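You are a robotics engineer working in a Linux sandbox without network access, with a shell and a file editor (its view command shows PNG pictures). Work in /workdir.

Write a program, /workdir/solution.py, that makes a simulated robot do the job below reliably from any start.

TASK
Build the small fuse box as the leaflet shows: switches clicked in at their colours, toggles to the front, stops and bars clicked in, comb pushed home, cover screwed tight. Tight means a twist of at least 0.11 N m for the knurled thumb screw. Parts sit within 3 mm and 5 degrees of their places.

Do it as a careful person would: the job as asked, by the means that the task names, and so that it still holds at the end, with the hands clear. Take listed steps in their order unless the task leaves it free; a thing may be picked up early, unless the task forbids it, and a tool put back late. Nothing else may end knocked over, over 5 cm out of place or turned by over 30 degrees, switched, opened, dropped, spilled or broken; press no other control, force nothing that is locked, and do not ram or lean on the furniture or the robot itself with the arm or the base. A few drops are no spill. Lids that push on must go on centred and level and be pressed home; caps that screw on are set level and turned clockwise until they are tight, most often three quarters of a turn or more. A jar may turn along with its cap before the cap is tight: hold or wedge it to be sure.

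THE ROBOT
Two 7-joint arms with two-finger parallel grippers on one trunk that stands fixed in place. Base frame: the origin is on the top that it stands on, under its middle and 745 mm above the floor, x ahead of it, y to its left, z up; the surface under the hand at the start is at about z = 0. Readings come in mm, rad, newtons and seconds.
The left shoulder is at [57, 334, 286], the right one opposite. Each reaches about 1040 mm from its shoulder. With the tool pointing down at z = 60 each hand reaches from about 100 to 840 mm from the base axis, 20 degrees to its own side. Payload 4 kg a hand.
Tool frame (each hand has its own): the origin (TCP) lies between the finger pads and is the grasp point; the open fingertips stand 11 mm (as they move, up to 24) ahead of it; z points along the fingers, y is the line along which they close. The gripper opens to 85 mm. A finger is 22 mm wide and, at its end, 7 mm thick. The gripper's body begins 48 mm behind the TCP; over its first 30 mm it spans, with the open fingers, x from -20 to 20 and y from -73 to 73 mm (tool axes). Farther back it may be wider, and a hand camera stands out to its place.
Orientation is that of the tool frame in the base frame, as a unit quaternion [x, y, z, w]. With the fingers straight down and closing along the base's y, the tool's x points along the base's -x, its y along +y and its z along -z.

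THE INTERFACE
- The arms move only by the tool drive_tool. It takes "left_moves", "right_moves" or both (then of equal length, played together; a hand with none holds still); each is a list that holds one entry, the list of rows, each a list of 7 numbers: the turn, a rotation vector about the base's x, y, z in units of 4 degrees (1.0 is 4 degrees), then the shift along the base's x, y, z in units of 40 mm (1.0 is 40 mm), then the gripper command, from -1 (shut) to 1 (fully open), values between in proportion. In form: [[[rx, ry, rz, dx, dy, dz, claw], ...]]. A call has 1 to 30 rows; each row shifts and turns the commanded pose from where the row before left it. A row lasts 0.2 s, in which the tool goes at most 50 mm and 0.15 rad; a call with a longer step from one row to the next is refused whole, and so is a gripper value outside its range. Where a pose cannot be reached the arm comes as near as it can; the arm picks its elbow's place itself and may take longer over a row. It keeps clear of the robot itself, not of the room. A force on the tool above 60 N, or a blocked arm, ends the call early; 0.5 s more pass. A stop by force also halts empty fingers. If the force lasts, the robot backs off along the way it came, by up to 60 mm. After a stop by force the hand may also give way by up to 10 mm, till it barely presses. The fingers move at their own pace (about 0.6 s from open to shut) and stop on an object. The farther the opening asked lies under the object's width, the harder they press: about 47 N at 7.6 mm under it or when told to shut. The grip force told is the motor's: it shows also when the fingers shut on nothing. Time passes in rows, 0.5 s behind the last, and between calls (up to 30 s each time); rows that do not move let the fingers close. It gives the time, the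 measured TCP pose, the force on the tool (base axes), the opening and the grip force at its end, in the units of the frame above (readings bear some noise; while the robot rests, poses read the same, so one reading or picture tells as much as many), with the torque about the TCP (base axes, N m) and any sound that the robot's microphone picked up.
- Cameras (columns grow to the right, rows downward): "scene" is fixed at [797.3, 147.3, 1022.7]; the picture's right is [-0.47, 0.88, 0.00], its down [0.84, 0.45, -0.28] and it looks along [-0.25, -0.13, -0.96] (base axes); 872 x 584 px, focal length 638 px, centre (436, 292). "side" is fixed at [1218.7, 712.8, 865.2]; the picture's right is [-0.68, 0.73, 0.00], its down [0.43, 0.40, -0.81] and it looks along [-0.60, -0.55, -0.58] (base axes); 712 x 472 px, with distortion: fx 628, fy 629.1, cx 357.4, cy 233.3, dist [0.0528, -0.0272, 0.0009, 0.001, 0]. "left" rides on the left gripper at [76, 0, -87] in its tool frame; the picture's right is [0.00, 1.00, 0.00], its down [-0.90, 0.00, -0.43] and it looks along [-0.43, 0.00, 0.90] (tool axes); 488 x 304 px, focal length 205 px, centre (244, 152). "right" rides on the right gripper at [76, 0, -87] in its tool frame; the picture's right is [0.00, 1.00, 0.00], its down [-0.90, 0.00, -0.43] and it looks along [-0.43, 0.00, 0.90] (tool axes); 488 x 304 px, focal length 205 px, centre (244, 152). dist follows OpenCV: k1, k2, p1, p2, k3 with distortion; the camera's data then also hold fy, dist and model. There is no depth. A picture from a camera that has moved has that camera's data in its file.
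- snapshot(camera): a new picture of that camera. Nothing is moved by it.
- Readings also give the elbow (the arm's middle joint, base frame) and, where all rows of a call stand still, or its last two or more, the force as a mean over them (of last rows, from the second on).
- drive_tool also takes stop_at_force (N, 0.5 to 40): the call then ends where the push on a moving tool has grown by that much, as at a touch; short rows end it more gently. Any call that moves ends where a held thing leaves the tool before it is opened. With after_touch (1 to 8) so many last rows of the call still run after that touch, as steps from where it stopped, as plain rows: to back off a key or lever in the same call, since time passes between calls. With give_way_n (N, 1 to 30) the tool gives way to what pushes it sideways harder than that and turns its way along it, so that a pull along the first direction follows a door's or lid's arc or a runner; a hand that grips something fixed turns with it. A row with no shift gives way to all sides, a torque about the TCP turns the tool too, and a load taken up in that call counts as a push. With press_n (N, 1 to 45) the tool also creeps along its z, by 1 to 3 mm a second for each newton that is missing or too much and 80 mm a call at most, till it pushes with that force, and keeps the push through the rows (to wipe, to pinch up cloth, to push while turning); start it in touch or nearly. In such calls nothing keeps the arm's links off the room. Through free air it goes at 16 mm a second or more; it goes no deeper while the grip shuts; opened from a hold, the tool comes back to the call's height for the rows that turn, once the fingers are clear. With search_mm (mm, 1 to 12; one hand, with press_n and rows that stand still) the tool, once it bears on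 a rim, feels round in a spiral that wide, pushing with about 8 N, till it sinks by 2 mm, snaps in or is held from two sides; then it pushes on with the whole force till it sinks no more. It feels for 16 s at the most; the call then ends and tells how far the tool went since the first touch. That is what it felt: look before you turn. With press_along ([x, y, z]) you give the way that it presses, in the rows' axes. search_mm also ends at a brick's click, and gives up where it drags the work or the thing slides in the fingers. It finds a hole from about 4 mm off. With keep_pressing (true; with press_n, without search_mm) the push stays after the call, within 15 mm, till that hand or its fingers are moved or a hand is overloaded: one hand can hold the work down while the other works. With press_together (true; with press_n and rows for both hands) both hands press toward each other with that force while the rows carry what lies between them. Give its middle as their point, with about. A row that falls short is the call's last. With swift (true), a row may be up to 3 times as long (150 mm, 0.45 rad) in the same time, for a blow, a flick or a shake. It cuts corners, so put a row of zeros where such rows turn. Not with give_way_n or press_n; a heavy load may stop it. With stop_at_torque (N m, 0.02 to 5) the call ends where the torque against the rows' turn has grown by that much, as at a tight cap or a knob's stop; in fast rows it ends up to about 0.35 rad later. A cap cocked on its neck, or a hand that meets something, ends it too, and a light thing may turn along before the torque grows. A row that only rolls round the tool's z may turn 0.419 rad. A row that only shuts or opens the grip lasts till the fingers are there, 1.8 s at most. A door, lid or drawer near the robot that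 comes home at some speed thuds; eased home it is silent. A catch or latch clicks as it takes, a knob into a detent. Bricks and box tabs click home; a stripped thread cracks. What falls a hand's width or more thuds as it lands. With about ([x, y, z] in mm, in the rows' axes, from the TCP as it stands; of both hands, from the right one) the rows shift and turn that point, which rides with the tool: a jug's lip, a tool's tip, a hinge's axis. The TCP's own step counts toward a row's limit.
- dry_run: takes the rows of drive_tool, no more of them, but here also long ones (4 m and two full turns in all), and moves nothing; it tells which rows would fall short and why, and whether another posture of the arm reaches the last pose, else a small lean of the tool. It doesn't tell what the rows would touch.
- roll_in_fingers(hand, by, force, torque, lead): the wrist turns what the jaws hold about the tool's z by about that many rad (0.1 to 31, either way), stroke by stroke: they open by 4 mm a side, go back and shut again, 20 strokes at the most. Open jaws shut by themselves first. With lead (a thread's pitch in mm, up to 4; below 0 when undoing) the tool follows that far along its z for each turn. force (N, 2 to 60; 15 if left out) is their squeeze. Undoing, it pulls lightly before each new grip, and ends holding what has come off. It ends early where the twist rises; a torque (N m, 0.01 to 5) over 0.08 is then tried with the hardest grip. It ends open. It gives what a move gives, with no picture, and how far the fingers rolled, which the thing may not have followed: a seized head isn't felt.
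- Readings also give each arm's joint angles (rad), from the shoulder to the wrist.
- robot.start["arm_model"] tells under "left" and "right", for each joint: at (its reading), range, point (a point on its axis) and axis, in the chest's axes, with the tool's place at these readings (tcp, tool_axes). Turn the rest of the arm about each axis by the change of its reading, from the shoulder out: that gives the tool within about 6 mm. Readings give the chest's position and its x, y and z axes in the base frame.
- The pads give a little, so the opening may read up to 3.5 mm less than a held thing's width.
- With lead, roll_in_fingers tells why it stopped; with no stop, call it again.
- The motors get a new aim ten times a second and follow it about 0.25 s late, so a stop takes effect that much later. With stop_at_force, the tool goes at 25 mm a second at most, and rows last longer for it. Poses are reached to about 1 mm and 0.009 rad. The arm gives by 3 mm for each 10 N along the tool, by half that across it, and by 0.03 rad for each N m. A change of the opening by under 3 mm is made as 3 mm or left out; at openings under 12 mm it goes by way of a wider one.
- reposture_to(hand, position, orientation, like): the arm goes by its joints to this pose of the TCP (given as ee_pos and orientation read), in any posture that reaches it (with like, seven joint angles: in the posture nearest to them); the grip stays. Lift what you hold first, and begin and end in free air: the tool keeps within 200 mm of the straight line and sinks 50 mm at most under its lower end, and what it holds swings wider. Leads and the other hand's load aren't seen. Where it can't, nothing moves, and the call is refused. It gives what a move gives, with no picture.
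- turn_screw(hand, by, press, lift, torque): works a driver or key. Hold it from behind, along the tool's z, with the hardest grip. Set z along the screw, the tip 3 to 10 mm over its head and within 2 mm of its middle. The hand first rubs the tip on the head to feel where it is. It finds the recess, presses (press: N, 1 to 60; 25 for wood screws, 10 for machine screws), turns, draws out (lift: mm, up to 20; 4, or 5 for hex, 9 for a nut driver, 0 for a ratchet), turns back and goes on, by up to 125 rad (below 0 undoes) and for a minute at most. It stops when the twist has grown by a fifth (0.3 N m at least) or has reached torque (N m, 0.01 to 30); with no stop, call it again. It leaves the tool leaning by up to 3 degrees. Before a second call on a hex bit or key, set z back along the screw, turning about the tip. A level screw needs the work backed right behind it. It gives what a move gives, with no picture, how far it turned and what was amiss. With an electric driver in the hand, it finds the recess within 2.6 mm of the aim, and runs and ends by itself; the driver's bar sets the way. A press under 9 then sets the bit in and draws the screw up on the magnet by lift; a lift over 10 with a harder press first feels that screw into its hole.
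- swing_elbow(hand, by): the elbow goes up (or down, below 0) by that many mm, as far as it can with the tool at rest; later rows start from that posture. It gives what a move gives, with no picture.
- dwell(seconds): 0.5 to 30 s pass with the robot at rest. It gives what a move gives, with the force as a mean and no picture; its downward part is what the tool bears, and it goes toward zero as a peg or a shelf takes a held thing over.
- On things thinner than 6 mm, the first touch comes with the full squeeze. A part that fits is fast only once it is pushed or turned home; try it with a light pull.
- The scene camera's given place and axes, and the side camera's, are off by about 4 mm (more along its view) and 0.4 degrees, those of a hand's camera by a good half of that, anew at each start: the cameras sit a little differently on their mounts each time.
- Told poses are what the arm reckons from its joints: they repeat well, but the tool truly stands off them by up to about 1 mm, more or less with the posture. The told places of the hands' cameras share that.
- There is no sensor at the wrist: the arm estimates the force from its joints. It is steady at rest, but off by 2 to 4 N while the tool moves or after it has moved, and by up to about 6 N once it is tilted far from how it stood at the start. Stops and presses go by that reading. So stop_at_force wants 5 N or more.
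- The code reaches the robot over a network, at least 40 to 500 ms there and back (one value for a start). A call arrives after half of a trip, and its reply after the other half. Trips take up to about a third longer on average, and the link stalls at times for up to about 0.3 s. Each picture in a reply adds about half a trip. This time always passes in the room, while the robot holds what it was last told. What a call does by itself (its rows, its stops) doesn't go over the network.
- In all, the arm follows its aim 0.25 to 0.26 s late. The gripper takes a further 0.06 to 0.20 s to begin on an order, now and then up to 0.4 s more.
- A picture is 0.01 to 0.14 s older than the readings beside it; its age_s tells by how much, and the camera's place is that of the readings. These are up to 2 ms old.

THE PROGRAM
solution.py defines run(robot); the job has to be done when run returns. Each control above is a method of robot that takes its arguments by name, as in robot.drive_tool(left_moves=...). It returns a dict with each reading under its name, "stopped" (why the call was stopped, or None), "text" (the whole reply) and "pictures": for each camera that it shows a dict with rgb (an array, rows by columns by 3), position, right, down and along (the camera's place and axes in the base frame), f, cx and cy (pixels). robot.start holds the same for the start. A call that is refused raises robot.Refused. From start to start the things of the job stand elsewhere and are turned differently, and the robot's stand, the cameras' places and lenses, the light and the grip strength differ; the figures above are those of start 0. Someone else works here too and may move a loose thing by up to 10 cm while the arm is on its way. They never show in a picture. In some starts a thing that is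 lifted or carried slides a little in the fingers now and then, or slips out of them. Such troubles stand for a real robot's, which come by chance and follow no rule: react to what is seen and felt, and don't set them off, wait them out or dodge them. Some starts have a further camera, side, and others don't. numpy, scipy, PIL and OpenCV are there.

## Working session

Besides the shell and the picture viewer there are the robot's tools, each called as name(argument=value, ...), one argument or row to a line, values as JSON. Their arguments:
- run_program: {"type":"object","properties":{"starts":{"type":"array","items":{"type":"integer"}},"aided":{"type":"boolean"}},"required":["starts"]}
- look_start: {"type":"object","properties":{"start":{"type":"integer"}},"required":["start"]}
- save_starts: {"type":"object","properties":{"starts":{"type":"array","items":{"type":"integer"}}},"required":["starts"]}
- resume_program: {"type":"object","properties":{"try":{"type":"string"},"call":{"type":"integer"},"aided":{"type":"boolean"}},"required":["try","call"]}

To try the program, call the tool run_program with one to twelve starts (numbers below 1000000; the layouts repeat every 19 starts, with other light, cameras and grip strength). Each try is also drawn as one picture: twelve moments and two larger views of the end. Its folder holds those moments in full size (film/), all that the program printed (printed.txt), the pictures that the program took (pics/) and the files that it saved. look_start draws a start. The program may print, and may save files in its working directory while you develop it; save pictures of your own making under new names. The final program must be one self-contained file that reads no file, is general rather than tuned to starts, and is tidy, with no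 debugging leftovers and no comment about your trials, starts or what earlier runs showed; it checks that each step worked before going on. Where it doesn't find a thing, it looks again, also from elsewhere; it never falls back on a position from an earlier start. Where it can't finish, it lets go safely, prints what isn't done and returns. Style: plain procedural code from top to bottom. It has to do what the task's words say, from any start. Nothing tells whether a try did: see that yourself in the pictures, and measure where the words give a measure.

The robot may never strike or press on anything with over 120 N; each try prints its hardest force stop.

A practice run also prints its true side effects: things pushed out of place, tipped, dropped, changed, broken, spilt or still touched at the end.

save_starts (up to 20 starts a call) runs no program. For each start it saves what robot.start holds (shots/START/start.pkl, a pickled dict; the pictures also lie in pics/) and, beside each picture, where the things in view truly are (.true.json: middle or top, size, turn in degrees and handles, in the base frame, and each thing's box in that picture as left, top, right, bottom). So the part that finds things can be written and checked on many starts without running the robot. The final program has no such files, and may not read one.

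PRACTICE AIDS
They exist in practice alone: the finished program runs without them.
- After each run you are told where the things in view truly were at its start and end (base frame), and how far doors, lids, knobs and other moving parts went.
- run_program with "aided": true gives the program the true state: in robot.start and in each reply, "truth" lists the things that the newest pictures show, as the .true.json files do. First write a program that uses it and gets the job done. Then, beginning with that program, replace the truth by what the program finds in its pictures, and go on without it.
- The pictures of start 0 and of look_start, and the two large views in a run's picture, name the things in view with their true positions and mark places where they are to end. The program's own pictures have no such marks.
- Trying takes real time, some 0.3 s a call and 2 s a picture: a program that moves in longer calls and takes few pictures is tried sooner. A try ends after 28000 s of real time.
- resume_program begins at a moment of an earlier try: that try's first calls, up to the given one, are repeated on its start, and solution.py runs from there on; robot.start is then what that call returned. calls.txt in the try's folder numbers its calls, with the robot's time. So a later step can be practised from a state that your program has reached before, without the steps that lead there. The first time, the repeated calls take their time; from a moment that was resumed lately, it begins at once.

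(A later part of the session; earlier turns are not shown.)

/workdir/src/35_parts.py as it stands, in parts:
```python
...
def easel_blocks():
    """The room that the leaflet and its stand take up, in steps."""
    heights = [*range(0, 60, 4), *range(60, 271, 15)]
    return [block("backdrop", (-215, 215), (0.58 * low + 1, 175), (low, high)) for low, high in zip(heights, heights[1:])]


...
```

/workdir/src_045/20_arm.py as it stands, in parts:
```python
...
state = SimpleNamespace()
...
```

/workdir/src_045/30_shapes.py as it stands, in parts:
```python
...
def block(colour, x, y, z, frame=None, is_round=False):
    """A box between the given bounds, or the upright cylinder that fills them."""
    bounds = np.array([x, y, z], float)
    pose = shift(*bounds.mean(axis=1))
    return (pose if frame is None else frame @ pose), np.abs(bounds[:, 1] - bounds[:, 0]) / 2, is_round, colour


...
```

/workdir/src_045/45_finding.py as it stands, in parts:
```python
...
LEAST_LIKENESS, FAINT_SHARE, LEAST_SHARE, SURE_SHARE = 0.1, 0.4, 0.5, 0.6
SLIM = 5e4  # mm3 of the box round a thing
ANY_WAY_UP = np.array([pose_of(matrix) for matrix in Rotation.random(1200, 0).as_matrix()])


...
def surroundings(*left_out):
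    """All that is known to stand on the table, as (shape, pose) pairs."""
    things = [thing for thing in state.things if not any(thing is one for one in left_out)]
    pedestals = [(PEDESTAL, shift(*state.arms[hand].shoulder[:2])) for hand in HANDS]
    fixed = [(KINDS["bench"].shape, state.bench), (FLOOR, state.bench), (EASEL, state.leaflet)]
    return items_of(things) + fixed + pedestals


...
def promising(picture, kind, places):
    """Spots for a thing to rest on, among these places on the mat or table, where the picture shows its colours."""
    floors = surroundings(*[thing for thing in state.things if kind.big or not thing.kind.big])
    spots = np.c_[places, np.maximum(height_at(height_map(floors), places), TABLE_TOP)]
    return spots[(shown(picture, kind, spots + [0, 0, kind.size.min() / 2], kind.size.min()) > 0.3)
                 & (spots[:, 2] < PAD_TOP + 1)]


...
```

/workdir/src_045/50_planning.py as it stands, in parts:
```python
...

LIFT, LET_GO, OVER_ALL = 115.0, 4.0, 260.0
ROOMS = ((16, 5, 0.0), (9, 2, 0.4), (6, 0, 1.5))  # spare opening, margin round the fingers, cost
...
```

```bash
cd /workdir && cat src/60_handling.py src/70_job.py
```

```text
# ---------------------------------------------------------------- moving about and looking round

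DOWN = np.array([0.0, 0.0, -1.0])
LOOKOUTS = [(0, -60), (0, 90), (300, -60), (-300, -60), (360, 130), (-360, 130)]


def travel(hand, goal, alone=True):
    """Bring a hand over everything to a pose in free air, with the other arm out of its way."""
    if alone:
        park(other(hand))
    distance, angle = gap_between(tool(hand), goal)
    state.aim[hand] = tool(hand)
    if distance > 30 or angle > 12:
        first, *stops = plan_way(hand, goal)
        if first[2, 3] > tool(hand)[2, 3] + 2:
            move(hand, first, step=25)
        if not all(reposture(hand, pose) for pose in stops):
            log("  STRAIGHT WAY")  #DBG
            move(hand, raised(tool(hand), OVER_ALL), raised(goal, OVER_ALL), step=25)
        if state.held and CHANCE.random() < TEST.get("drop_way", 0): test_drop(hand)  #DBG
    return gap_between(tool(hand), hover(goal, tool(hand)[2, 3] - goal[2, 3]))[0] < 35 and settle(hand, goal, step=25)


def test_drop(hand):  #DBG
    log("  TEST DROP", state.held.name)  #DBG
    thing, state.held = state.held, None  #DBG
    settle(hand, shift(*CHANCE.normal(size=2) * TEST.get("scatter", 25)) @ tool(hand))  #DBG
    drive(hand, [shift(*CHANCE.normal(size=2) * 12) @ state.aim[hand]], min(OPEN, thing.grip.width + 20))  #DBG
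    state.held = thing  #DBG
    raise Dropped  #DBG
#DBG
#DBG
def park(hand):
    if not is_parked(hand):
        travel(hand, parking(hand), alone=False)


def lower(hand, goal):
    """Go gently to a goal among other things. False where the hand meets something on the way."""
    state.aim[hand] = tool(hand)
    return not move(hand, goal, stop_at_force=10)["stopped"]


def rise(hand, height):
    """Straight up to this height, gently at first."""
    start = state.aim[hand]
    gentle = raised(start, min(height, start[2, 3] + 24))
    drive(hand, between(start, gentle, 6) + between(gentle, raised(start, height), 15))


def missing_parts():
    return [thing for thing in state.things if thing.pose is None and thing.name != "holder"]


def survey():
    """With both arms out of the way, check where everything is and search for what isn't there."""
    for hand in HANDS:
        park(hand)
    picture = look("scene")
    expect(picture, surroundings())
    check_base(picture)
    expect(picture, surroundings(*state.things[1:]))
    for thing in state.things[1:]:
        if thing.pose is not None:
            pose, share = refine(picture, thing, thing.pose)
            moved = gap_between(pose @ shift(*thing.kind.middle), thing.pose @ shift(*thing.kind.middle))[0]
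            if share < LEAST_SHARE or likeness(picture, thing.kind, pose) < 0.03 or moved > 6:
                log("  gone", thing.name, share, likeness(picture, thing.kind, pose), moved)  #DBG
                lose(thing)
    spot_missing(picture)
    spot(picture, missing_parts(), (state.bench @ shift(y=80), MAT_X + 130, MAT_Y + 110))
    log("survey: missing", [thing.name for thing in state.things if thing.pose is None])  #DBG


def hand_for(place):
    return min(HANDS, key=lambda hand: np.linalg.norm(state.arms[hand].shoulder - place) + 200 * is_parked(hand))


def inspect(place, things, distance=260):
    """Search round a place for these things with a hand's camera, from three sides."""
    hand = hand_for(place)
    park(other(hand))
    set_fingers(hand, OPEN)
    pictures = [look(hand) for pose in views_of(hand, np.r_[place[:2], 30], 3, distance) if travel(hand, pose)]
    log("inspect", place, [thing.name for thing in things], len(pictures))  #DBG
    for picture in pictures:
        expect(picture, surroundings())
    for thing in things if len(pictures) > 1 else ():
        spot_tumbled(pictures, thing, place)


def look_again(thing):
    """Search for a thing where it was last seen: from near by, and if need be from farther off."""
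    lose(thing)
    for distance in (280,) if thing.kind.big else (215, 280):
        if thing.pose is None:
            inspect(thing.last, [thing], distance)


def search(name, doubtful=0.0):
    """Look for what has gone from its place: from afar, then where it was last seen.

    Things of this name are searched for all over, as long as they are missing or no more than doubtfully seen.
    """
    state.leads = []
    survey()
    leads = [place for one, place in state.leads if one == name]
    places = [thing.last for thing in missing_parts() if thing.last is not None]
    while places:
        place = places[0]
        inspect(place, [thing for thing in missing_parts()
                        if thing.last is not None and np.linalg.norm((thing.last - place)[:2]) < 100])
        places = [one for one in places if np.linalg.norm((one - place)[:2]) >= 100]
    for place in [*leads[:2], *apply(state.bench, np.array(LOOKOUTS) @ np.eye(2, 3))]:
        wanted = [thing for thing in state.things
                  if thing.name == name and (thing.pose is None or thing.clarity < doubtful)]
        if wanted:
            inspect(place, wanted, 300)


def calibrate(hand):
    """Find how a hand's camera sits on its mount, from views of the base from three sides."""
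    base = state.base
    pictures = [look(hand) for pose in views_of(hand, apply(base.pose, [0, 0, 20]), 3, 290) if travel(hand, pose)]
    if len(pictures) < 3:
        return False
    state.mount[hand] = np.eye(4)
    expect(pictures[0], surroundings())
    expect(pictures[0], surroundings(base))
    guess = polish(pictures[0], base.kind, base.pose)[1]
    pose, share = fit(pictures, base.kind.shape, guess, [6, 6, 0.05, 0.01, 0.01, 3], surroundings(base),
                      [2.5] * 3 + [0.3] * 3, (12, 9, 6, 4, 3, 2, 1.5, 1.5))
    log("calibrated", hand, state.mount[hand][:3, 3], np.degrees(turn_vector(state.mount[hand])), "share", share, "base", pose[:3, 3], heading(pose[:3, 0]))  #DBG
    if share > SURE_SHARE:
        base.pose = pose
    return share > SURE_SHARE


# ---------------------------------------------------------------- taking up and putting down

def draw_back(hand, thing):
    """Take the open fingers off a thing the way they came."""
    move(hand, state.aim[hand] @ shift(z=-45) if is_tall(thing) else backed_off(state.aim[hand], 10), step=6)


def let_go(pose):
    """Open the fingers just wide enough and draw the hand up. The thing is then at this pose."""
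    thing, hand, state.held = state.held, state.held.hand, None
    spare = room_for(tool(hand), thing.grip.width, grounds_for(thing))[0]
    set_fingers(hand, min(OPEN, max(thing.grip.width, opening(hand)) + max(spare, 6)))
    thing.pose, height = pose, tool(hand)[2, 3] + LIFT
    if is_tall(thing):
        draw_back(hand, thing)
    rise(hand, height)


def pick_up(hand, thing, grip):
    """From over the thing: look once more from near by, grip it and lift it."""
    grasp, height = thing.pose @ grip.pose, tool(hand)[2, 3]
    wide = min(OPEN, grip.width + room_for(grasp, grip.width, grounds_for(thing))[0])
    set_fingers(hand, wide)
    settle(hand, raised(entry(thing, grip), height))
    clear = lower(hand, entry(thing, grip))
    if clear:
        pose, share = refine(look(hand), thing, thing.pose)
        moved = gap_between(pose @ grip.pose, grasp)
        log("  near", (pose @ grip.pose - grasp)[:3, 3], moved[1], "share", share, "wide", wide)  #DBG
        clear = share > (LEAST_SHARE if is_level(pose) else FAINT_SHARE) and max(moved) < 6
    if clear:
        thing.pose, grasp = pose, pose @ grip.pose
        settle(hand, hover(entry(thing, grip), -2))
        clear = lower(hand, grasp) and gap_between(tool(hand), grasp)[0] < 2.5
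        reached = tool(hand)  #DBG
        if not clear: log("  blocked", (reached - grasp)[:3, 3], force(hand))  #DBG
    if clear:
        set_fingers(hand, 0)
        log("  gripped", opening(hand), "F", force(hand), "err", (tool(hand) - grasp)[:3, 3])  #DBG
        clear = grip.width - 5 < opening(hand) < grip.width + 3
        if not clear:
            set_fingers(hand, wide)
    if not clear:
        thing.failed.append(grip)
        draw_back(hand, thing)
        rise(hand, height)
        return False
    slid = (inverse(grasp) @ tool(hand))[:3, 3] * [1, 0, 1]
    thing.origin, thing.hand, thing.grip, thing.failed, thing.fast = thing.pose, hand, grip, [], False
    thing.hold = thing.taken = inverse(grip.pose @ shift(*slid))
    lose(thing)
    state.held = thing
    state.heard.clear()
    rise(hand, height)
    return True


def put_down(seat):
    """Set the held thing down on a free part of the mat, so that it can be taken up better."""
    thing, hand = state.held, state.held.hand
    pose, goal = choose_rest(hand, seat)
    log("put down at", apply(pose, thing.kind.middle), heading(pose[:3, 0]), "z row", pose[2, :3], "tool z", goal[:3, 2] * 90)  #DBG
    if not travel(hand, hover(goal)):
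        goal = raised(tool(hand), goal[2, 3])
    fingers = apply(goal, hand_outline(round(thing.grip.width)))[:, 2].min()
    lower(hand, hover(goal, max(-1.5, MAT_TOP + 0.5 - fingers)))
    let_go(placed(pose, pose[:3, 3] + (apply(tool(hand) @ thing.hold, thing.kind.middle)
                                       - apply(pose, thing.kind.middle)) * [1, 1, 0]))


def drag_clear(thing):
    """Draw a thing that can't be gripped to where it has more room, with the shut fingertips on its top."""
    plan = choose_drag(thing)
    log("drag", plan and (plan[0], plan[1][:3, 3], plan[2]))  #DBG
    if plan:
        hand, pose, way = plan
        set_fingers(hand, 0)
        if travel(hand, hover(pose)) and lower(hand, hover(pose, 12)):
            lower(hand, hover(pose, -8))
            move(hand, shift(*way) @ hover(tool(hand), -1.5), step=5, stop_at_force=20)
        rise(hand, pose[2, 3] + LIFT)
    thing.failed = []


def after_drop():
    """Note where the held thing was lost, and draw the hand out."""
    thing, hand, state.held = state.held, state.held.hand, None
    thing.last, thing.fast = apply(tool(hand) @ thing.hold, thing.kind.middle), has_snapped()
    log("DROPPED", thing.name, thing.last, "kit", apply(inverse(state.base.pose), thing.last), state.heard)  #DBG
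    state.aim[hand] = tool(hand)
    rise(hand, max(tool(hand)[2, 3], 190))
# ---------------------------------------------------------------- the job

STEPS = [*[(colour + " switch", shift(x, RAIL_Y, RAIL_TOP - NOTCH), click_in, check_click)
           for (colour, _), x in zip(SWITCH_ROW, SWITCH_X)],
         *[("end stop", shift(94.4 * end, RAIL_Y, RAIL_TOP - NOTCH), click_in, check_click) for end in (-1, 1)],
         ("blue bar", shift(-POCKET_X, POCKET_Y, PLATE_TOP), click_in, check_click),
         ("green bar", shift(POCKET_X, POCKET_Y, PLATE_TOP), click_in, check_click),
         ("comb", shift(COMB_X, COMB_Y - COMB_PUSH, RIB_TOP), lay_on_ribs, push_home),
         ("cover", shift(0, 0, PLATE_TOP), slip_in, check_cover),
         *[("screw", shift(POST_X * end, RAIL_Y, PLATE_TOP + COVER_TOP - SCREW_DROP), slip_in, turn_tight)
           for end in (-1, 1)]]


def get_ready(robot):
    """Clear the view, find the mat and everything on it, and learn how the cameras sit."""
    take_over(robot)
    state.lens = inverse(tool("left")) @ picture_of(robot.start["pictures"]["left"], "left").told
    state.mount, state.mat_tones, state.leads = {camera: np.eye(4) for camera in ("scene", *HANDS)}, {}, []
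    state.things = [SimpleNamespace(name=name, kind=KINDS[name], pose=None, clarity=0.0, last=None, former=[], views=[],
                                    failed=[], fast=False)
                    for name in ["base", *[step[0] for step in STEPS], "holder", "holder"]]
    state.base = state.things[0]
    for hand in HANDS:
        reposture(hand, parking(hand))
    for _ in range(3):
        picture = look("scene")
        state.bench = find_bench(picture)
        if state.bench is None:
            continue
        state.leaflet = find_leaflet(picture)
        for thing in state.things:
            lose(thing)
        spot_missing(picture, [1e6])
        seen_at = state.base.pose
        if seen_at is not None and all(calibrate(hand) for hand in HANDS[::-1]):
            correction = state.base.pose @ inverse(seen_at)
            state.mount["scene"] = inverse(picture.told) @ correction @ camera_pose(picture)
            log("scene correction", (state.base.pose - seen_at)[:3, 3])  #DBG
            fit([picture], state.base.kind.shape, state.base.pose, [1e-3] * 6, [], [4] * 3 + [0.2] * 3, (3, 2, 1.5))
            state.bench = find_bench(picture)
            state.leaflet = find_leaflet(picture)
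            for thing in state.things[1:]:
                lose(thing)
            spot_missing(picture)
            log("ready: missing", [thing.name for thing in state.things if thing.pose is None])  #DBG
            return True
    return False


def run(robot):
    if "resume" in TEST:  #DBG
        exec(open("/workdir/dev/resume.py").read(), globals())  #DBG
        return resume(robot)  #DBG
    done = 0
    try:
        if get_ready(robot):
            while done < len(STEPS) and install(*STEPS[done]):
                done += 1
    except robot.Refused as refusal:
        print("The robot refused a move:", refusal)
        if state.held:
            put_down(STEPS[done][1])
    for hand in HANDS:
        park(hand)
    log("END", done, "cpu", time.process_time())  #DBG
    look("scene")  #DBG
    print("Not done: " + ", ".join(step[0] for step in STEPS[done:]) if done < len(STEPS) else "The fuse box is built.")
```

```bash
cd /workdir && cat src/65_fasten.py
```

```text
# ---------------------------------------------------------------- fastening

def seated_tool(way):
    """The tool pose that has the held thing in its seat."""
    return state.base.pose @ way @ inverse(state.held.hold)


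def bring_over(seat, gap, aside=0.0):
    """Bring the held thing to this gap over its seat, so far aside along the rail. Gives the way it fits, or None."""
    hand = state.held.hand
    for _ in range(3):
        way = choose_seat(hand, seat)
        if way is None or not travel(hand, hover(seated_tool(way))):
            break
        if CHANCE.random() < TEST.get("drop_seat", 0): test_drop(hand)  #DBG
        planned, picture = seated_tool(way), look(hand)
        if not (check_hold(picture) and check_base(picture)):
            break
        goal = seated_tool(way)
        if gap_between(goal, planned)[0] > 20 or gap_between(goal, planned)[1] > 5:
            continue
        offset = shift(*aside * state.base.pose[:3, 0])
        settle(hand, offset @ raised(goal, tool(hand)[2, 3]))
        if lower(hand, offset @ hover(goal, gap)) and check_base(look(hand)):
            log("  lined up", (seated_tool(way) - goal)[:3, 3], gap_between(seated_tool(way), goal)[1])  #DBG
            if max(gap_between(seated_tool(way), goal)) < 4:
                return way
        rise(hand, goal[2, 3] + LIFT)
    return None


def has_snapped():
    return "snap" in "".join(state.heard)


def push(hand, way, most, rest):
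    """Push on in short steps, giving way to the sides, till something snaps or the force is reached."""
    trace = []  #DBG
    for _ in range(14):
        felt = force(hand) - rest
        along = -felt @ way
        trace.append(f"{tool(hand)[:3, 3] @ way:.1f}:{along:.0f}")  #DBG
        if along > most or has_snapped():
            break
        if move(hand, shift(*(4 * way + 0.25 * (felt + along * way) * (along > 6))) @ state.aim[hand])["stopped"]:
            break
    log("  push", *trace, state.heard, felt)  #DBG
    move(hand, tool(hand))


def feel_in(seated, rim, has_taken):
    """Lower the held thing past a rim so far over its seat; where it doesn't go in, try again round about."""
    hand = state.held.hand
    for x, y in sorted(grid(1.4, 1.4, 0.7), key=np.linalg.norm)[:13]:
        aim = shift(*state.base.pose[:3, :2] @ [x, y]) @ seated
        settle(hand, hover(aim, rim + 5))
        move(hand, hover(aim, rim - 4.5), step=3)
        log("  feel", x, y, (tool(hand) - seated)[:3, 3], force(hand))  #DBG
        if tool(hand)[2, 3] < seated[2, 3] + rim - 2 and has_taken(aim):
            return True
        move(hand, raised(state.aim[hand], aim[2, 3] + rim + 5), step=6)
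    return False


def sinks_home(seated):
    lower(state.held.hand, hover(seated, -2))
    log("  felt in", (tool(state.held.hand) - seated)[:3, 3], force(state.held.hand))  #DBG
    return tool(state.held.hand)[2, 3] < seated[2, 3] + 3.5


def starts_thread(seated):
    """Press the held screw lightly into its hole and turn it; a light pull tells whether the thread has taken."""
    hand = state.held.hand
    lower(hand, hover(seated, -5))
    log("  felt in", (tool(hand) - seated)[:3, 3], force(hand))  #DBG
    pressed, axis = hover(tool(hand), -2), shift(*(tool(hand) @ state.held.hold)[:3, 3])
    drive(hand, [axis @ about_z(-angle) @ inverse(axis) @ pressed for angle in np.linspace(0, FIRST_TURN, 6)])
    turned = tool(hand)
    move(hand, hover(turned, 4.5))
    taken = tool(hand)[2, 3] < turned[2, 3] + 1.5
    log("  thread", taken, (turned - seated)[:3, 3], "pulled", (tool(hand) - turned)[:3, 3], force(hand))  #DBG
    move(hand, turned if taken else state.aim[hand])
    return taken


def is_at(thing, seat, leeway=(3, 3, 3), angle=5):
    """Whether a thing is no farther from a seat than the leeway along each axis of the kit, and no more askew."""
    pose = inverse(state.base.pose) @ thing.pose
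    return any((np.abs((pose - way)[:3] @ np.r_[thing.kind.middle, 1]) < leeway).all()
               and gap_between(pose, way)[1] < angle for way in seats_for(thing.kind, seat))


def sits_at(thing, seat, leeway=(2, 2, 2), angle=4):
    """Check in pictures, from where the hand is or else from other sides, that a thing sits at a seat."""
    place = apply(state.base.pose @ seat, thing.kind.middle)
    hand = hand_for(place)
    for view in range(3):
        if view and not all(travel(hand, pose) for pose in views_of(hand, place, 2, 240)[view - 1:view]):
            continue
        picture, thing.pose, thing.views = look(hand), state.base.pose @ seat, []
        if check_base(picture):
            thing.pose, share = fit([picture], thing.kind.shape, state.base.pose @ seat, [2, 2, 0.4, 0.5, 0.5, 2],
                                    surroundings(thing), pivot=shift(*thing.kind.middle))
            log("  sits", (inverse(state.base.pose @ seat) @ thing.pose)[:3, 3], gap_between(state.base.pose @ seat, thing.pose)[1], "share", share)  #DBG
            if share > (LEAST_SHARE if thing.fast else SURE_SHARE) and is_at(thing, seat, leeway, angle):
                return True
    return False


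def build_in(thing, seat):
    """If the thing is seen in its seat, it counts as a piece of the base from now on."""
    if not sits_at(thing, seat):
        return False
    state.base.kind = built_kind(state.base.kind.blocks + [(seat @ pose, *rest) for pose, *rest in thing.kind.blocks])
    state.things = [one for one in state.things if one is not thing]
    state.built.append((thing.name, seat))  #DBG
    return True


def click_in(seat):
    """Press the held switch, stop or bar into its seat till it clicks."""
    thing, hand = state.held, state.held.hand
    aside = 0.0 if "bar" in thing.name else 2.5 * (np.sign(seat[0, 3]) if "stop" in thing.name else 1)
    for attempt in range(3):
        way = bring_over(seat, 12, aside)
        if way is None:
            return
        seated = shift(*0.1 * aside * state.base.pose[:3, 0]) @ seated_tool(way)
        settle(hand, hover(seated, 10))
        rest = force(hand)
        lower(hand, hover(seated, 1))
        log("  down", (tool(hand) - seated)[:3, 3], force(hand) - rest)  #DBG
        if tool(hand)[2, 3] < seated[2, 3] + 4:
            push(hand, DOWN, 44 + 4 * attempt, rest)
        thing.fast = has_snapped() or not lower(hand, hover(tool(hand), 15))
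        if thing.fast:
            return let_go(state.base.pose @ way)
        rise(hand, seated[2, 3] + LIFT)


def check_click(thing, seat):
    return thing.fast and is_at(thing, seat) and build_in(thing, seat)


def lay_on_ribs(seat):
    """Lay the held comb on its ribs, in front of the switches."""
    hand, way = state.held.hand, bring_over(seat, 12)
    if way is None:
        return
    seated = seated_tool(way)
    if TEST.get("comb_off"): seated = shift(*TEST.pop("comb_off") * state.base.pose[:3, 0]) @ hover(seated, 9)  #DBG
    settle(hand, hover(seated, 10))
    lower(hand, hover(seated, -1.5))
    if check_hold(look(hand)):
        return let_go(state.base.pose @ way)
    rise(hand, seated[2, 3] + LIFT)


def is_on_ribs(comb, aside=3):
    return is_at(comb, shift(COMB_X, COMB_Y - 13, RIB_TOP), (aside, 17, 1.5), 6)


def check_comb(hand, comb):
    """Measure where the comb lies in front of the switches. False unless it lies flat between its guides."""
    picture = look(hand)
    check_base(picture)
    lose(comb)
    places = [state.base.pose @ shift(COMB_X, COMB_Y - short, RIB_TOP) for short in range(0, 28, 4)]
    comb.pose, share = max((refine(picture, comb, place) for place in places), key=lambda pair: pair[1])
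    log("  comb lies", (inverse(state.base.pose) @ comb.pose)[:3, 3] - [COMB_X, COMB_Y, RIB_TOP], np.degrees(turn_vector(inverse(state.base.pose) @ comb.pose)), "share", share)  #DBG
    if share < 0.7 or not is_on_ribs(comb, 1.8):
        look_again(comb)
    return comb.pose is not None and is_on_ribs(comb)


def push_home(comb, seat):
    """Push the comb along its ribs into the switches, with the tips of the shut fingers."""
    hand, seat = hand_for(middle_of(comb)), shift(y=COMB_PUSH) @ seat
    if not (is_on_ribs(comb) and check_comb(hand, comb)):
        return False
    poses = [state.base.pose @ seat @ shift(2.5, -22.5, 2.5) @ about_z(angle) @ POINT_DOWN @ shift(z=-fingertip(0))
             for angle in (90, -90)]
    home = min(poses, key=lambda pose: posture_for(hand, pose)[1] + gap_between(pose, tool(hand))[1] / 300)
    way = state.base.pose[:3, 1]
    start = shift(*-32 * way) @ home
    set_fingers(hand, 0)
    if travel(hand, hover(start)) and lower(hand, start):
        settle(hand, start)
        move(hand, shift(*0.5 * way) @ home, step=3)
        log("  comb", (tool(hand) - home)[:3, 3], force(hand), state.heard)  #DBG
        move(hand, shift(*-6 * way) @ home)
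    rise(hand, home[2, 3] + LIFT)
    set_fingers(hand, OPEN)
    return check_comb(hand, comb) and is_at(comb, seat, (2, 2, 2)) and build_in(comb, seat)


def slip_in(seat):
    """Lower the held cover over the switches, or start the held screw in its hole."""
    hand = state.held.hand
    rim, has_taken = (SCREW_DROP, starts_thread) if state.held.name == "screw" else (COVER_DROP, sinks_home)
    for _ in range(2):
        way = bring_over(seat, rim + 13)
        if way is None:
            return
        seated = seated_tool(way)
        if feel_in(seated, rim, has_taken):
            return let_go(state.base.pose @ way)
        rise(hand, seated[2, 3] + LIFT)


def check_cover(thing, seat):
    return is_at(thing, seat) and build_in(thing, seat)


def tighten(hand, grasp):
    """Turn the screw between the fingers clockwise, stroke by stroke, till they slip on it. False if they never do."""
    twists = []
    for _ in range(60):
        set_fingers(hand, 0)
        if not 17 < opening(hand) < 26 or gap_between(state.aim[hand], grasp @ about_z(-30))[1] > 2:
            break
        if drive(hand, [hover(grasp, -1) @ about_z(angle) for angle in (-10, 10, 30)])["stopped"]:
            break
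        lag = 30 - np.degrees(turn_vector(inverse(grasp) @ tool(hand))[2])
        twists.append((state.readings[hand + "_ft_torque"][2] + lag / 2.2) / 2)
        log("  stroke", len(twists), state.readings[hand + "_ft_torque"][2], lag, force(hand), opening(hand))  #DBG
        grasp = shift(*0.08 * force(hand)[:2]) @ grasp
        set_fingers(hand, 28)
        if len(twists) > 12 and np.mean(twists[-3:]) > np.median(twists[:-3]) + 0.16:
            return True
        drive(hand, [grasp @ about_z(angle) for angle in (10, -10, -30)])
    set_fingers(hand, 28)
    return False


def turn_tight(thing, seat):
    """Screw in the thumb screw that stands in its hole."""
    if not is_at(thing, shift(z=-THREAD / 2) @ seat, (3, 3, THREAD), 20):
        return False
    tight = shift(z=-THREAD) @ seat
    grasps = [(hand, state.base.pose @ tight @ shift(z=15) @ about_z(flip) @ POINT_DOWN @ shift(z=-fingertip(22)))
              for hand in HANDS for flip in (0, 180)]
    hand, grasp = min(grasps, key=lambda pair: 0.4 * is_parked(pair[0]) + gap_between(pair[1], tool(pair[0]))[1] / 500
                      + max(posture_for(pair[0], pair[1] @ about_z(angle))[1] for angle in range(-30, 31, 15)))
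    set_fingers(hand, 28)
    if not (travel(hand, hover(grasp, 50)) and (sits_at(thing, seat) or sits_at(thing, tight))):
        return False
    grasp = shift(*(thing.pose - grasp)[:2, 3]) @ grasp
    slipped = travel(hand, hover(grasp, 50)) and settle(hand, hover(grasp, 28)) and lower(hand, grasp) \
        and settle(hand, grasp @ about_z(-30)) and tighten(hand, grasp)
    move(hand, raised(grasp, tool(hand)[2, 3]))
    rise(hand, grasp[2, 3] + 50)
    return slipped and build_in(thing, tight)


def known(name):
    return [thing for thing in state.things if thing.name == name and thing.pose is not None]


def get_unstuck(name, thing, setbacks):
    """With no way to take a thing of this name up: look at it again, make room for it or search afresh, by turns."""
    if thing is None or setbacks % 3 == 0:
        for one in known(name) if setbacks > 2 else ():
            lose(one)
        return search(name, 1.05 * (setbacks > 1))
    if setbacks % 3 == 2:
        drag_clear(thing)
    look_again(thing)


def install(name, seat, bring_in, finish):
    """Fetch a thing of this name (by way of the mat, if it needs another grip), bring it to its seat and finish it."""
    seen, chosen, looks, setbacks, tries = None, None, 0, 0, 0
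    log("=====", name, "cpu", time.process_time(), "MB", resource.getrusage(resource.RUSAGE_SELF).ru_maxrss // 1000)  #DBG
    for _ in range(100):
        if any(finish(thing, seat) for thing in known(name)):
            return True
        things = known(name)
        loose = [] if any(thing.fast for thing in things) else [one for one in things if one is chosen] or things
        plans = [(*choose_grip(thing, seat), thing) for thing in loose]
        cost, hand, grip, thing = min(plans, key=lambda plan: plan[0], default=(np.inf, None, None, None))
        if cost == np.inf or len(thing.failed) > 5:
            log("no plan", len(things))  #DBG
            setbacks += 1
            if setbacks > (9 if thing else 4):
                break
            get_unstuck(name, thing, setbacks)
            continue
        above = hover(thing.pose @ grip.pose)
        distance, angle = gap_between(tool(hand), above)
        log("plan", hand, "cost", cost, "grip", grip.width, grip.seats, "tool", above[:3, 3], heading(above[:3, 0]), "lean", np.degrees(np.arccos(-above[2, 2] * 0.999999)))  #DBG
        if seen is not thing or distance > 30 or angle > 15:
            looks += 1
            seen = thing if looks % 6 and travel(hand, above) and locate(hand, thing) else None
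            if seen is None:
                thing.failed.append(grip)
                look_again(thing)
            continue
        seen, chosen, looks = None, thing, 0
        try:
            if not pick_up(hand, thing, grip):
                look_again(thing)
                continue
            setbacks, tries = 0, tries + grip.seats
            if check_hold(look(hand)):
                bring_in(seat)
            if state.held:
                put_down(seat)
                if tries > 2:
                    tries = 0
                    search(name)
        except Dropped:
            after_drop()
            search(name)
    return False
```

```bash
cd /workdir && grep -n -B8 -A6 "STRAIGHT" runs/046_start107/log.txt | cut -c1-170 | head -70; grep -c STRAIGHT runs/04[2-6]*/log.txt; grep -c "TIGHT WAY" runs/04[2-6]*/log.txt
```

```text
249-[581 1122]   spot scene end stop [-20.3,-21.9,22.] 92.21 up 1.00 share 0.51 like 0.23
250-[581 1122] survey: missing ['holder', 'holder']
251-[581 1122] plan left cost 0.90 grip 48 True tool [-20.6,-12.9,158.5] -87.79 lean 0.08
252-[581 1122] REFUSED 0.00 1.00
253-[582 1130] REFUSED 0.50 1.00
254-[583 1133] REFUSED 0.75 1.00
255-[584 1135] REFUSED 0.88 1.00
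256-[585 1137] REFUSED 0.94 1.00
257:[585 1137]   STRAIGHT WAY
258-[586 1137]   * drive_tool None [] out of reach
259-[587 1141] REFUSED 0.00 1.00
260-[587 1141] REFUSED 0.00 0.50
261-[587 1141] REFUSED 0.00 0.25
262-[587 1141] REFUSED 0.00 0.12
263-[587 1141] REFUSED 0.00 0.06
264:[587 1141]   STRAIGHT WAY
265-[588 1141]   * drive_tool None [] out of reach
266-[588 1144] REFUSED 0.00 1.00
267-[589 1146] REFUSED 0.50 1.00
268-[589 1146] REFUSED 0.50 0.75
269-[589 1146] REFUSED 0.50 0.62
270-[589 1146] REFUSED 0.50 0.56
271:[589 1146]   STRAIGHT WAY
272-[591 1150]   * drive_tool None [] out of reach
273-[592 1151]   * drive_tool None [] out of reach
274-[593 1152]   * drive_tool None [] out of reach
275-[593 1153] REFUSED 0.00 1.00
276-[593 1153] REFUSED 0.00 0.50
277-[593 1153] REFUSED 0.00 0.25
278-[594 1156] REFUSED 0.12 0.25
279-[595 1158] REFUSED 0.19 0.25
280:[595 1158]   STRAIGHT WAY
281-[596 1158]   * drive_tool None [] out of reach
282-[597 1159]   * drive_tool None [] out of reach
283-[598 1160]   * drive_tool None [] out of reach
284-[599 1162]   * drive_tool None [] out of reach
285-[599 1163] inspect [-20.3,-21.9,22.] ['end stop'] 0
286-[600 1164] REFUSED 0.00 1.00
287-[600 1164] REFUSED 0.00 0.50
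288-[600 1164] REFUSED 0.00 0.25
289-[600 1164] REFUSED 0.00 0.12
290-[600 1164] REFUSED 0.00 0.06
291:[600 1164]   STRAIGHT WAY
292-[601 1164]   * drive_tool None [] out of reach
293-[601 1167] REFUSED 0.00 1.00
294-[601 1167] REFUSED 0.00 0.50
295-[602 1170] REFUSED 0.25 0.50
296-[603 1171] REFUSED 0.38 0.50
297-[603 1171] REFUSED 0.38 0.44
298:[603 1171]   STRAIGHT WAY
299-[608 1177] REFUSED 0.00 1.00
300-[608 1177] REFUSED 0.00 0.50
301-[608 1177] REFUSED 0.00 0.25
302-[608 1177] REFUSED 0.00 0.12
303-[608 1177] REFUSED 0.00 0.06
304:[608 1177]   STRAIGHT WAY
305-[609 1177]   * drive_tool None [] out of reach
306-[610 1183]   * drive_tool None [] out of reach
307-[611 1184]   * drive_tool None [] out of reach
308-[612 1185]   * drive_tool None [] out of reach
309-[612 1186] inspect [-20.3,-21.9,22.] ['end stop'] 1
310-[612 1186] no plan 0
--
317-[617 1198]   spot scene end stop [-14.5,-8.9,22.] 104.17 up 1.00 share 0.43 like 0.30
318-[617 1198]   spot scene end stop [-18.,-21.6,22.] 90.49 up 1.00 share 0.49 like 0.23
319-[617 1198] survey: missing ['end stop', 'holder', 'holder']
320-[618 1202] REFUSED 0.00 1.00
321-[619 1210] REFUSED 0.50 1.00
322-[620 1214] REFUSED 0.75 1.00
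323-[621 1218] REFUSED 0.88 1.00
runs/042_start58/log.txt:0
runs/043_start72/log.txt:0
runs/044_start72/log.txt:0
runs/046_start101/log.txt:0
runs/046_start104/log.txt:0
runs/046_start107/log.txt:10
runs/046_start108/log.txt:0
runs/046_start110/log.txt:0
runs/046_start113/log.txt:0
runs/046_start96/log.txt:0
runs/046_start98/log.txt:0
runs/042_start58/log.txt:0
runs/043_start72/log.txt:0
runs/044_start72/log.txt:0
runs/046_start101/log.txt:0
runs/046_start104/log.txt:0
runs/046_start107/log.txt:0
runs/046_start108/log.txt:0
runs/046_start110/log.txt:0
runs/046_start113/log.txt:0
runs/046_start96/log.txt:0
runs/046_start98/log.txt:2
```

```bash
cd /workdir && cat dev/R.py dev/t40.py dev/t48.py; ls dev/cases | wc -l; cat dev/sum.py
```

```text
"""offline replay from dump.pkl"""
from D import *
import time
def records(run):
    out=[]
    with open(run+'/dump.pkl','rb') as f:
        while True:
            try: out.append(pickle.load(f))
            except EOFError: break
    if 'leaflet' not in out[-1]:
        if not os.path.exists(run+'/leaflet.pkl'):
            sc=[r for r in out if r['camera']=='scene'];p=restore(sc[0]);state.mount['scene']=out[-1]['mount']['scene'];state.bench=out[-1]['bench']
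            pickle.dump(find_leaflet(p),open(run+'/leaflet.pkl','wb'))
        q=pickle.load(open(run+'/leaflet.pkl','rb'))
        for r in out: r['leaflet']=q
    return out
def rundir(n,s): return f'/workdir/runs/{n:03d}_start{s}'
_kinds={}
def restore(rec,robot=None):
    if robot is None: robot=SimpleNamespace(start=pickle.load(open('/workdir/shots/0/start.pkl','rb')))
    take_over(robot)
    state.readings.update(rec['readings']); state.calls=rec['call']
    state.leads=[]
    state.mount,state.mat_tones,state.bench,state.lens=dict(rec['mount']),dict(rec['mat_tones']),rec['bench'],rec['lens']
    state.width,state.aim,state.built=dict(rec['width']),dict(rec['aim']),list(rec['built'])
    state.things=[SimpleNamespace(**{'former':[],'clarity':0.0,**t},kind=KINDS[t['name']],views=[]) for t in rec['things']];state.base=state.things[0]
    for t in state.things:
        if hasattr(t,'grip') and not hasattr(t.grip,'cost'): t.grip.cost=0
    state.held=([t for t,h in zip(state.things,rec['held']) if h]+[None])[0]
    key=len(rec['built'])
    if key:
        if key not in _kinds: _kinds[key]=built_kind(KINDS['base'].blocks+[(seat@p,*r) for n,seat in rec['built'] for p,*r in KINDS[n].blocks])
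        state.base.kind=_kinds[key]
    state.leaflet=rec.get('leaflet')
    data=dict(rec['data'],rgb=cv2.imdecode(rec['jpg'],1))
    p=picture_of(data,rec['camera']);p.raw=data['rgb'];return p
def at(recs,call): return [r for r in recs if r['call']<=call][-1]
def overlay(p,W,s=2,others=[]):
    im=cv2.resize(p.raw,None,fx=s,fy=s,interpolation=cv2.INTER_CUBIC)
    for sh,q in W:
        for u,v in visible_edges(p,sh,q,others)[1]: im[int(v*s),int(u*s)]=(0,255,0);im[int(v*s),int(u*s)-1]=(255,0,255)
    return im
def log(*words):
    print(" ".join(f"{w:.2f}" if isinstance(w,(float,np.floating)) else np.array2string(w,precision=1,suppress_small=True,separator=",").replace(" ","") if isinstance(w,np.ndarray) else str(w) for w in words))
import L; L.log=log
# spot_tumbled over the stored cases; compares with the best pose ever found
from R import *
import L
L.log=lambda *a:None
files=sorted(f for f in glob.glob('cases/*.pkl') if any(os.path.basename(f).startswith(a) for a in sys.argv[2:]))
ims=[]
for f in files:
    name,place,rs=pickle.load(open(f,'rb'));ps=[restore(r) for r in rs]
    c=[t for t in state.things if t.name==name and t.pose is None]
    if not c: continue
    t=min(c,key=lambda t:1e9 if t.last is None else np.linalg.norm(t.last-place));t.former=[]
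    for p in ps: expect(p,surroundings())
    t0=time.process_time();spot_tumbled(ps,t,place);dt=time.process_time()-t0
    ref=f.replace('cases/','refs/');old=pickle.load(open(ref,'rb')) if os.path.exists(ref) else (0,None)
    share=0 if t.pose is None else fit(ps,t.kind.shape,t.pose,[1]*6,surroundings(t),None,(2,1.5),shift(*t.kind.middle))[1]
    if share>old[0]: pickle.dump((share,t.pose),open(ref,'wb'))
    print(os.path.basename(f)[:-4],name[:8],'-' if t.pose is None else f'{middle_of(t).round()} {t.pose[2,:3].round(1)}',f'{share:.2f} best {old[0]:.2f}','WORSE'*int(share<old[0]-0.07),'BETTER'*int(share>old[0]+0.07),f'{dt:.0f}s',flush=True)
    P=place*[1,1,0]+[0,0,30] if t.pose is None else middle_of(t)
    for p in ps:
        S=2 if t.kind.size.max()>40 else 4;S=1 if t.kind.big or t.pose is None else S
        im=overlay(p,[] if t.pose is None else [(t.kind.shape,t.pose)],S,surroundings(t));u,v=(project(p,P[None])[0].clip(0,p.size)*S).astype(int)
        k=np.pad(im,((100,100),(100,100),(0,0)))[v:v+200,u:u+200].copy();cv2.putText(k,os.path.basename(f)[:-4],(3,15),0,0.5,(255,0,0),1);ims.append(k)
show(ims,9,f'/workdir/pics/{sys.argv[1]}.png')
from R import *
import L,sys
def rs(run,s,call):
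    recs=records(rundir(run,s));return [r for r in recs if r['call']<=call and r['camera']!='scene'][-3:],recs
out=[]
for run,s,call,name,place in eval(sys.argv[1]):
    r3,recs=rs(run,s,call)
    pickle.dump((name,np.array(place,float),r3),open(f'cases/{run}_{s}_{call}.pkl','wb'))
57
# one summary per try: events out of the ordinary
import sys,glob,re,collections
run=int(sys.argv[1]);sits=collections.defaultdict(list)
for d in sorted(glob.glob(f'/workdir/runs/{run:03d}_*')):
    name='';ev=[];picks=collections.Counter();order=[]
    for l in open(d+'/log.txt'):
        m=re.match(r'\[(\d+) (\d+)\] +(.*)',l)
        if not m: continue
        c,t=m[1],m[3]
        if t.startswith('====='): name=t[6:].split(' cpu')[0];order.append([name[:3],0,0,0,int(c)])
        elif t.startswith('sits'): sits[name.split()[-1]].append(float(t.split()[-1]))
        elif t.startswith('gripped'): order[-1][1]+=1
        elif t.startswith('feel '): order[-1][2]+=1
        elif t.startswith('stroke'): order[-1][3]+=1
        elif re.match(r'DROPPED|no plan|inspect|blocked|TIGHT|STRAIGHT|thread False|gone|\* .*(thud|crack|out of reach|stopped)',t): ev.append(f'{c}:{name[:3]}:'+(t[:14] if t[0]!='*' else re.search('thud|crack|out of reach|stopped',t)[0]).replace(' ','_'))
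        elif t.startswith('END'): ev.append(t)
    print(d.split('start')[-1],' '.join(f'{n}{"x%d"%p if p!=1 else ""}{"f%d"%f if f>1 else ""}{"s%d"%s if s else ""}' for n,p,f,s,c in order if p!=1 or f>1 or s),'|',' '.join(ev[:30]),f'(+{len(ev)-30})' if len(ev)>30 else '')
for k,v in sits.items(): print(k,len(v),sorted(v)[:10])
```

```bash
cd /workdir && python - <<'E'
import re
p='src/45_finding.py';s=open(p).read()
s=s.replace('''    floors = surroundings(*[thing for thing in state.things if kind.big or not thing.kind.big])
    spots = np.c_''','''    floors = surroundings(*[thing for thing in state.things if kind.big or not thing.kind.big])
    places = places[np.hypot(*places.T) > NEAREST]
    spots = np.c_''')
s=s.replace('''SLIM = 5e4  # mm3 of the box round a thing
''','''SLIM = 5e4  # mm3 of the box round a thing
NEAREST = 150.0  # the hands can't work any closer to the robot's axis
''')
open(p,'w').write(s)
p='src/50_planning.py';s=open(p).read()
s=s.replace("LIFT, LET_GO, OVER_ALL = 115.0, 4.0, 260.0","LIFT, LET_GO, OVER_ALL = 115.0, 4.0, 340.0")
open(p,'w').write(s)
p='src/35_parts.py';s=open(p).read()
s=s.replace('''    heights = [*range(0, 60, 4), *range(60, 271, 15)]
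    return [block("backdrop", (-215, 215), (0.58 * low + 1, 175), (low, high)) for low, high in zip(heights, heights[1:])]
''','''    levels = [*range(0, 60, 4), *range(60, 271, 15)]
    return [block("backdrop", (-215, 215), (0.58 * low + 1, 175), (low, high)) for low, high in zip(levels, levels[1:])]
''')
open(p,'w').write(s)
E
python build.py; grep -n -A22 "DROPPED screw" runs/046_start104/log.txt | cut -c1-160 | tail -60; cat dev/D.py dev/L.py | head -60
```

```text
2216 lines
454:[1158 2037] DROPPED screw [601.3,-1.1,205.] kit [70.3,-51.4,194.2] ['thud']
455-[1162 2048]   base [-0.3,-0.8,1.1] [-0.,0.1,-0.1] share 0.86
456-[1162 2048] survey: missing []
457-[1162 2048]   face grips 820 0 inf
458-[1162 2048] no plan 1
459-[1176 2080] inspect [602.3,92.2,22.] ['screw'] 3
460-[1176 2080]   tumbled screw [601.4,99.6,33.4] z row [0.1,-8.7,-5.] share 0.46 like 0.09 over -56.10
461-[1176 2080]   tumbled screw [604.5,87.7,17.2] z row [-6.8,5.3,5.1] share 0.68 like 0.09 over -19.59
462-[1176 2080]   tumbled screw [606.7,89.2,18.3] z row [2.4,8.5,4.6] share 0.55 like 0.17 over -14.56
463-[1176 2080]   tumbled screw [604.9,88.9,20.6] z row [-8.3,2.4,5.] share 0.47 like 0.17 over -16.15
464-[1176 2080]   tumbled screw [604.6,87.1,16.8] z row [-6.9,5.2,5.1] share 0.67 like 0.10 over -73.71
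465-[1176 2080]   tumbled screw [604.4,87.2,16.9] z row [-1.2,8.5,5.1] share 0.72 like 0.09 over -73.68
466-[1176 2080]   tumbled screw [604.5,87.1,16.6] z row [5.1,6.9,5.1] share 0.75 like 0.10 over -73.96
467-[1176 2080]   tumbled screw [604.4,87.3,16.8] z row [8.5,1.3,5.] share 0.74 like 0.10 over -64.81
468-[1176 2080]   tumbled screw [604.5,87.2,16.7] z row [6.9,-5.2,5.1] share 0.70 like 0.10 over -73.80
469-[1176 2080]   tumbled screw [604.5,87.2,16.8] z row [1.2,-8.5,5.1] share 0.79 like 0.10 over -20.03
470-[1176 2080]   tumbled screw [604.6,87.2,16.7] z row [-5.2,-6.9,5.1] share 0.71 like 0.09 over -73.75
471-[1176 2080]   tumbled screw [604.6,87.2,16.4] z row [-8.5,-1.1,5.1] share 0.70 like 0.10 over -73.98
472-[1176 2080]   face grips 820 0 inf
473-[1176 2080] no plan 1
474-[1176 2080] drag None
475-[1186 2121] inspect [604.5,87.2,16.8] ['screw'] 3
476-[1186 2121]   tumbled screw [598.2,95.,20.4] z row [-7.8,3.9,4.9] share 0.52 like 0.16 over -71.98
"""offline helpers"""
from L import *
from PIL import Image
def loadpic(f):
    f=f.replace('.png','')
    c=json.load(open(f+'.json'));c={k:(np.array(v) if isinstance(v,list) else v) for k,v in c.items()}
    c['rgb']=np.array(Image.open(f+'.png').convert('RGB'));c['file']=f;return c
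def proj0(c,P):
    d=np.asarray(P)-c['position'];z=d@c['along']
    return np.stack([c['cx']+c['f']*(d@c['right'])/z,c['cy']+c['f']*(d@c['down'])/z],-1)
def ortho(c,T,ext,s=4,grid=10,gamma=1):
    """plane z=0 of frame T, ext=(x0,x1,y0,y1); image x right, y up"""
    xs=np.arange(ext[0],ext[1],1/s);ys=np.arange(ext[3],ext[2],-1/s)
    X,Y=np.meshgrid(xs,ys);uv=proj0(c,apply(T,np.stack([X,Y,0*X],-1))).astype(np.float32)-0.5
    im=cv2.remap(c['rgb'],uv[...,0],uv[...,1],cv2.INTER_CUBIC)
    im=(255*(im/255.)**gamma).astype(np.uint8)
    for x in range(int(np.ceil(ext[0]/grid))*grid,int(ext[1]),grid):
        u=int(round((x-ext[0])*s));im[::4,min(u,im.shape[1]-1)]=(0,255,255) if x%(5*grid) else (255,0,255)
        if x%(2*grid)==0: cv2.putText(im,str(x),(u+1,10),0,0.35,(255,0,0),1)
    for y in range(int(np.ceil(ext[2]/grid))*grid,int(ext[3]),grid):
        v=int(round((ext[3]-y)*s));im[min(v,im.shape[0]-1),::4]=(0,255,255) if y%(5*grid) else (255,0,255)
        if y%(2*grid)==0: cv2.putText(im,str(y),(0,v-1),0,0.35,(255,0,0),1)
    return im
def show(ims,cols=2,out='/workdir/pics/v.png'):
    h=max(i.shape[0] for i in ims);w=max(i.shape[1] for i in ims)
    M=np.zeros((h*((len(ims)+cols-1)//cols),w*min(cols,len(ims)),3),np.uint8)
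    for k,i in enumerate(ims): M[(k//cols)*h:(k//cols)*h+i.shape[0],(k%cols)*w:(k%cols)*w+i.shape[1]]=i
    Image.fromarray(M).save(out)
def pics(run,cam): return sorted(glob.glob(glob.glob(f'/workdir/runs/{run:03d}_*')[0]+f'/pics/*_{cam}.png'))
"""loads all src files into one namespace, with dev helpers"""
import glob,os,pickle,sys,json
for _f in sorted(glob.glob('/workdir/src/*.py')):
    exec(compile(open(_f).read(),_f,'exec'),globals())
np.set_printoptions(precision=2, suppress=True, linewidth=170)
def hp(yaw,tilt=0,p=(0,0,0),roll=0): return shift(*p)@about_z(yaw)@about_y(-tilt)@about_x(roll)@POINT_DOWN
def brief(h, tag=''):
    S=state.readings
    extra = [l[:200] for l in S['text'].split('\n') if not l.startswith(('left', 'right', 'chest', 'clock', 'truth'))]
    print(tag, f't={S["clock"]}', tool(h)[:3,3], 'err',tool(h)[:3,3]-state.aim[h][:3,3], 'F', force(h), 'T', S[h+'_ft_torque'], 'w', S[h+'_grip_width'], S[h+'_finger_force'], extra)
def dlook(h,target,dist,yaw,tilt,safe=170,roll=0):
    R=hp(yaw,tilt,roll=roll)
    p=np.array(target)-dist*R[:3,:3]@[-0.25,0,0.968]-R[:3,:3]@[76,0,-87]
    T=placed(R,p); a=state.aim[h]
    move(h,raised(a,max(safe,a[2,3])),raised(T,max(safe,p[2])),T)
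    e=tool(h)[:3,3]-p
    print('look',h,p.round(),'err',e,np.degrees(turn_vector(tool(h)@inverse(T))))
    return command('snapshot',camera=h)
def tr(*names):
    for t in state.readings.get('truth') or []:
        if any(n in t['name'] for n in names): print('   T',t['name'],t['centre'],t['yaw'],t['tilt'],{k:v for k,v in t.items() if k not in('name','centre','size','yaw','tilt','box','foot_top_z')} or '')
def snap(c='scene'): return command('snapshot',camera=c)
def carry(h,T,safe=170,**k):
    a=state.aim[h]; move(h,raised(a,max(safe,a[2,3])),raised(T,max(safe,T[2,3])),**k); settle(h,T)
def short(h,tag=''):
    S=state.readings
    extra = [l[:160] for l in S['text'].split('\n') if not l.startswith(('left_', 'right_', 'chest', 'clock', 'truth')) and 'joints allow' not in l]
    print(tag, tool(h)[:3,3], 'e',(tool(h)[:3,3]-state.aim[h][:3,3]).round(1), 'F', force(h), 'w', S[h+'_grip_width'], extra or '')
def xpush(h,way,most=50,fb=0.25,tag='',n=12,back=True):
    start=state.aim[h]; f0=force(h); way=np.array(way,float); log=[]
    for i in range(n):
```

```bash
cd /workdir/dev && python t40.py v 46_104 2>&1 | tail -5
```

```text
46_104_1176 screw [603.  88.  17.] [ 0.  -0.9  0.5] 0.49 best 0.49   3s
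```

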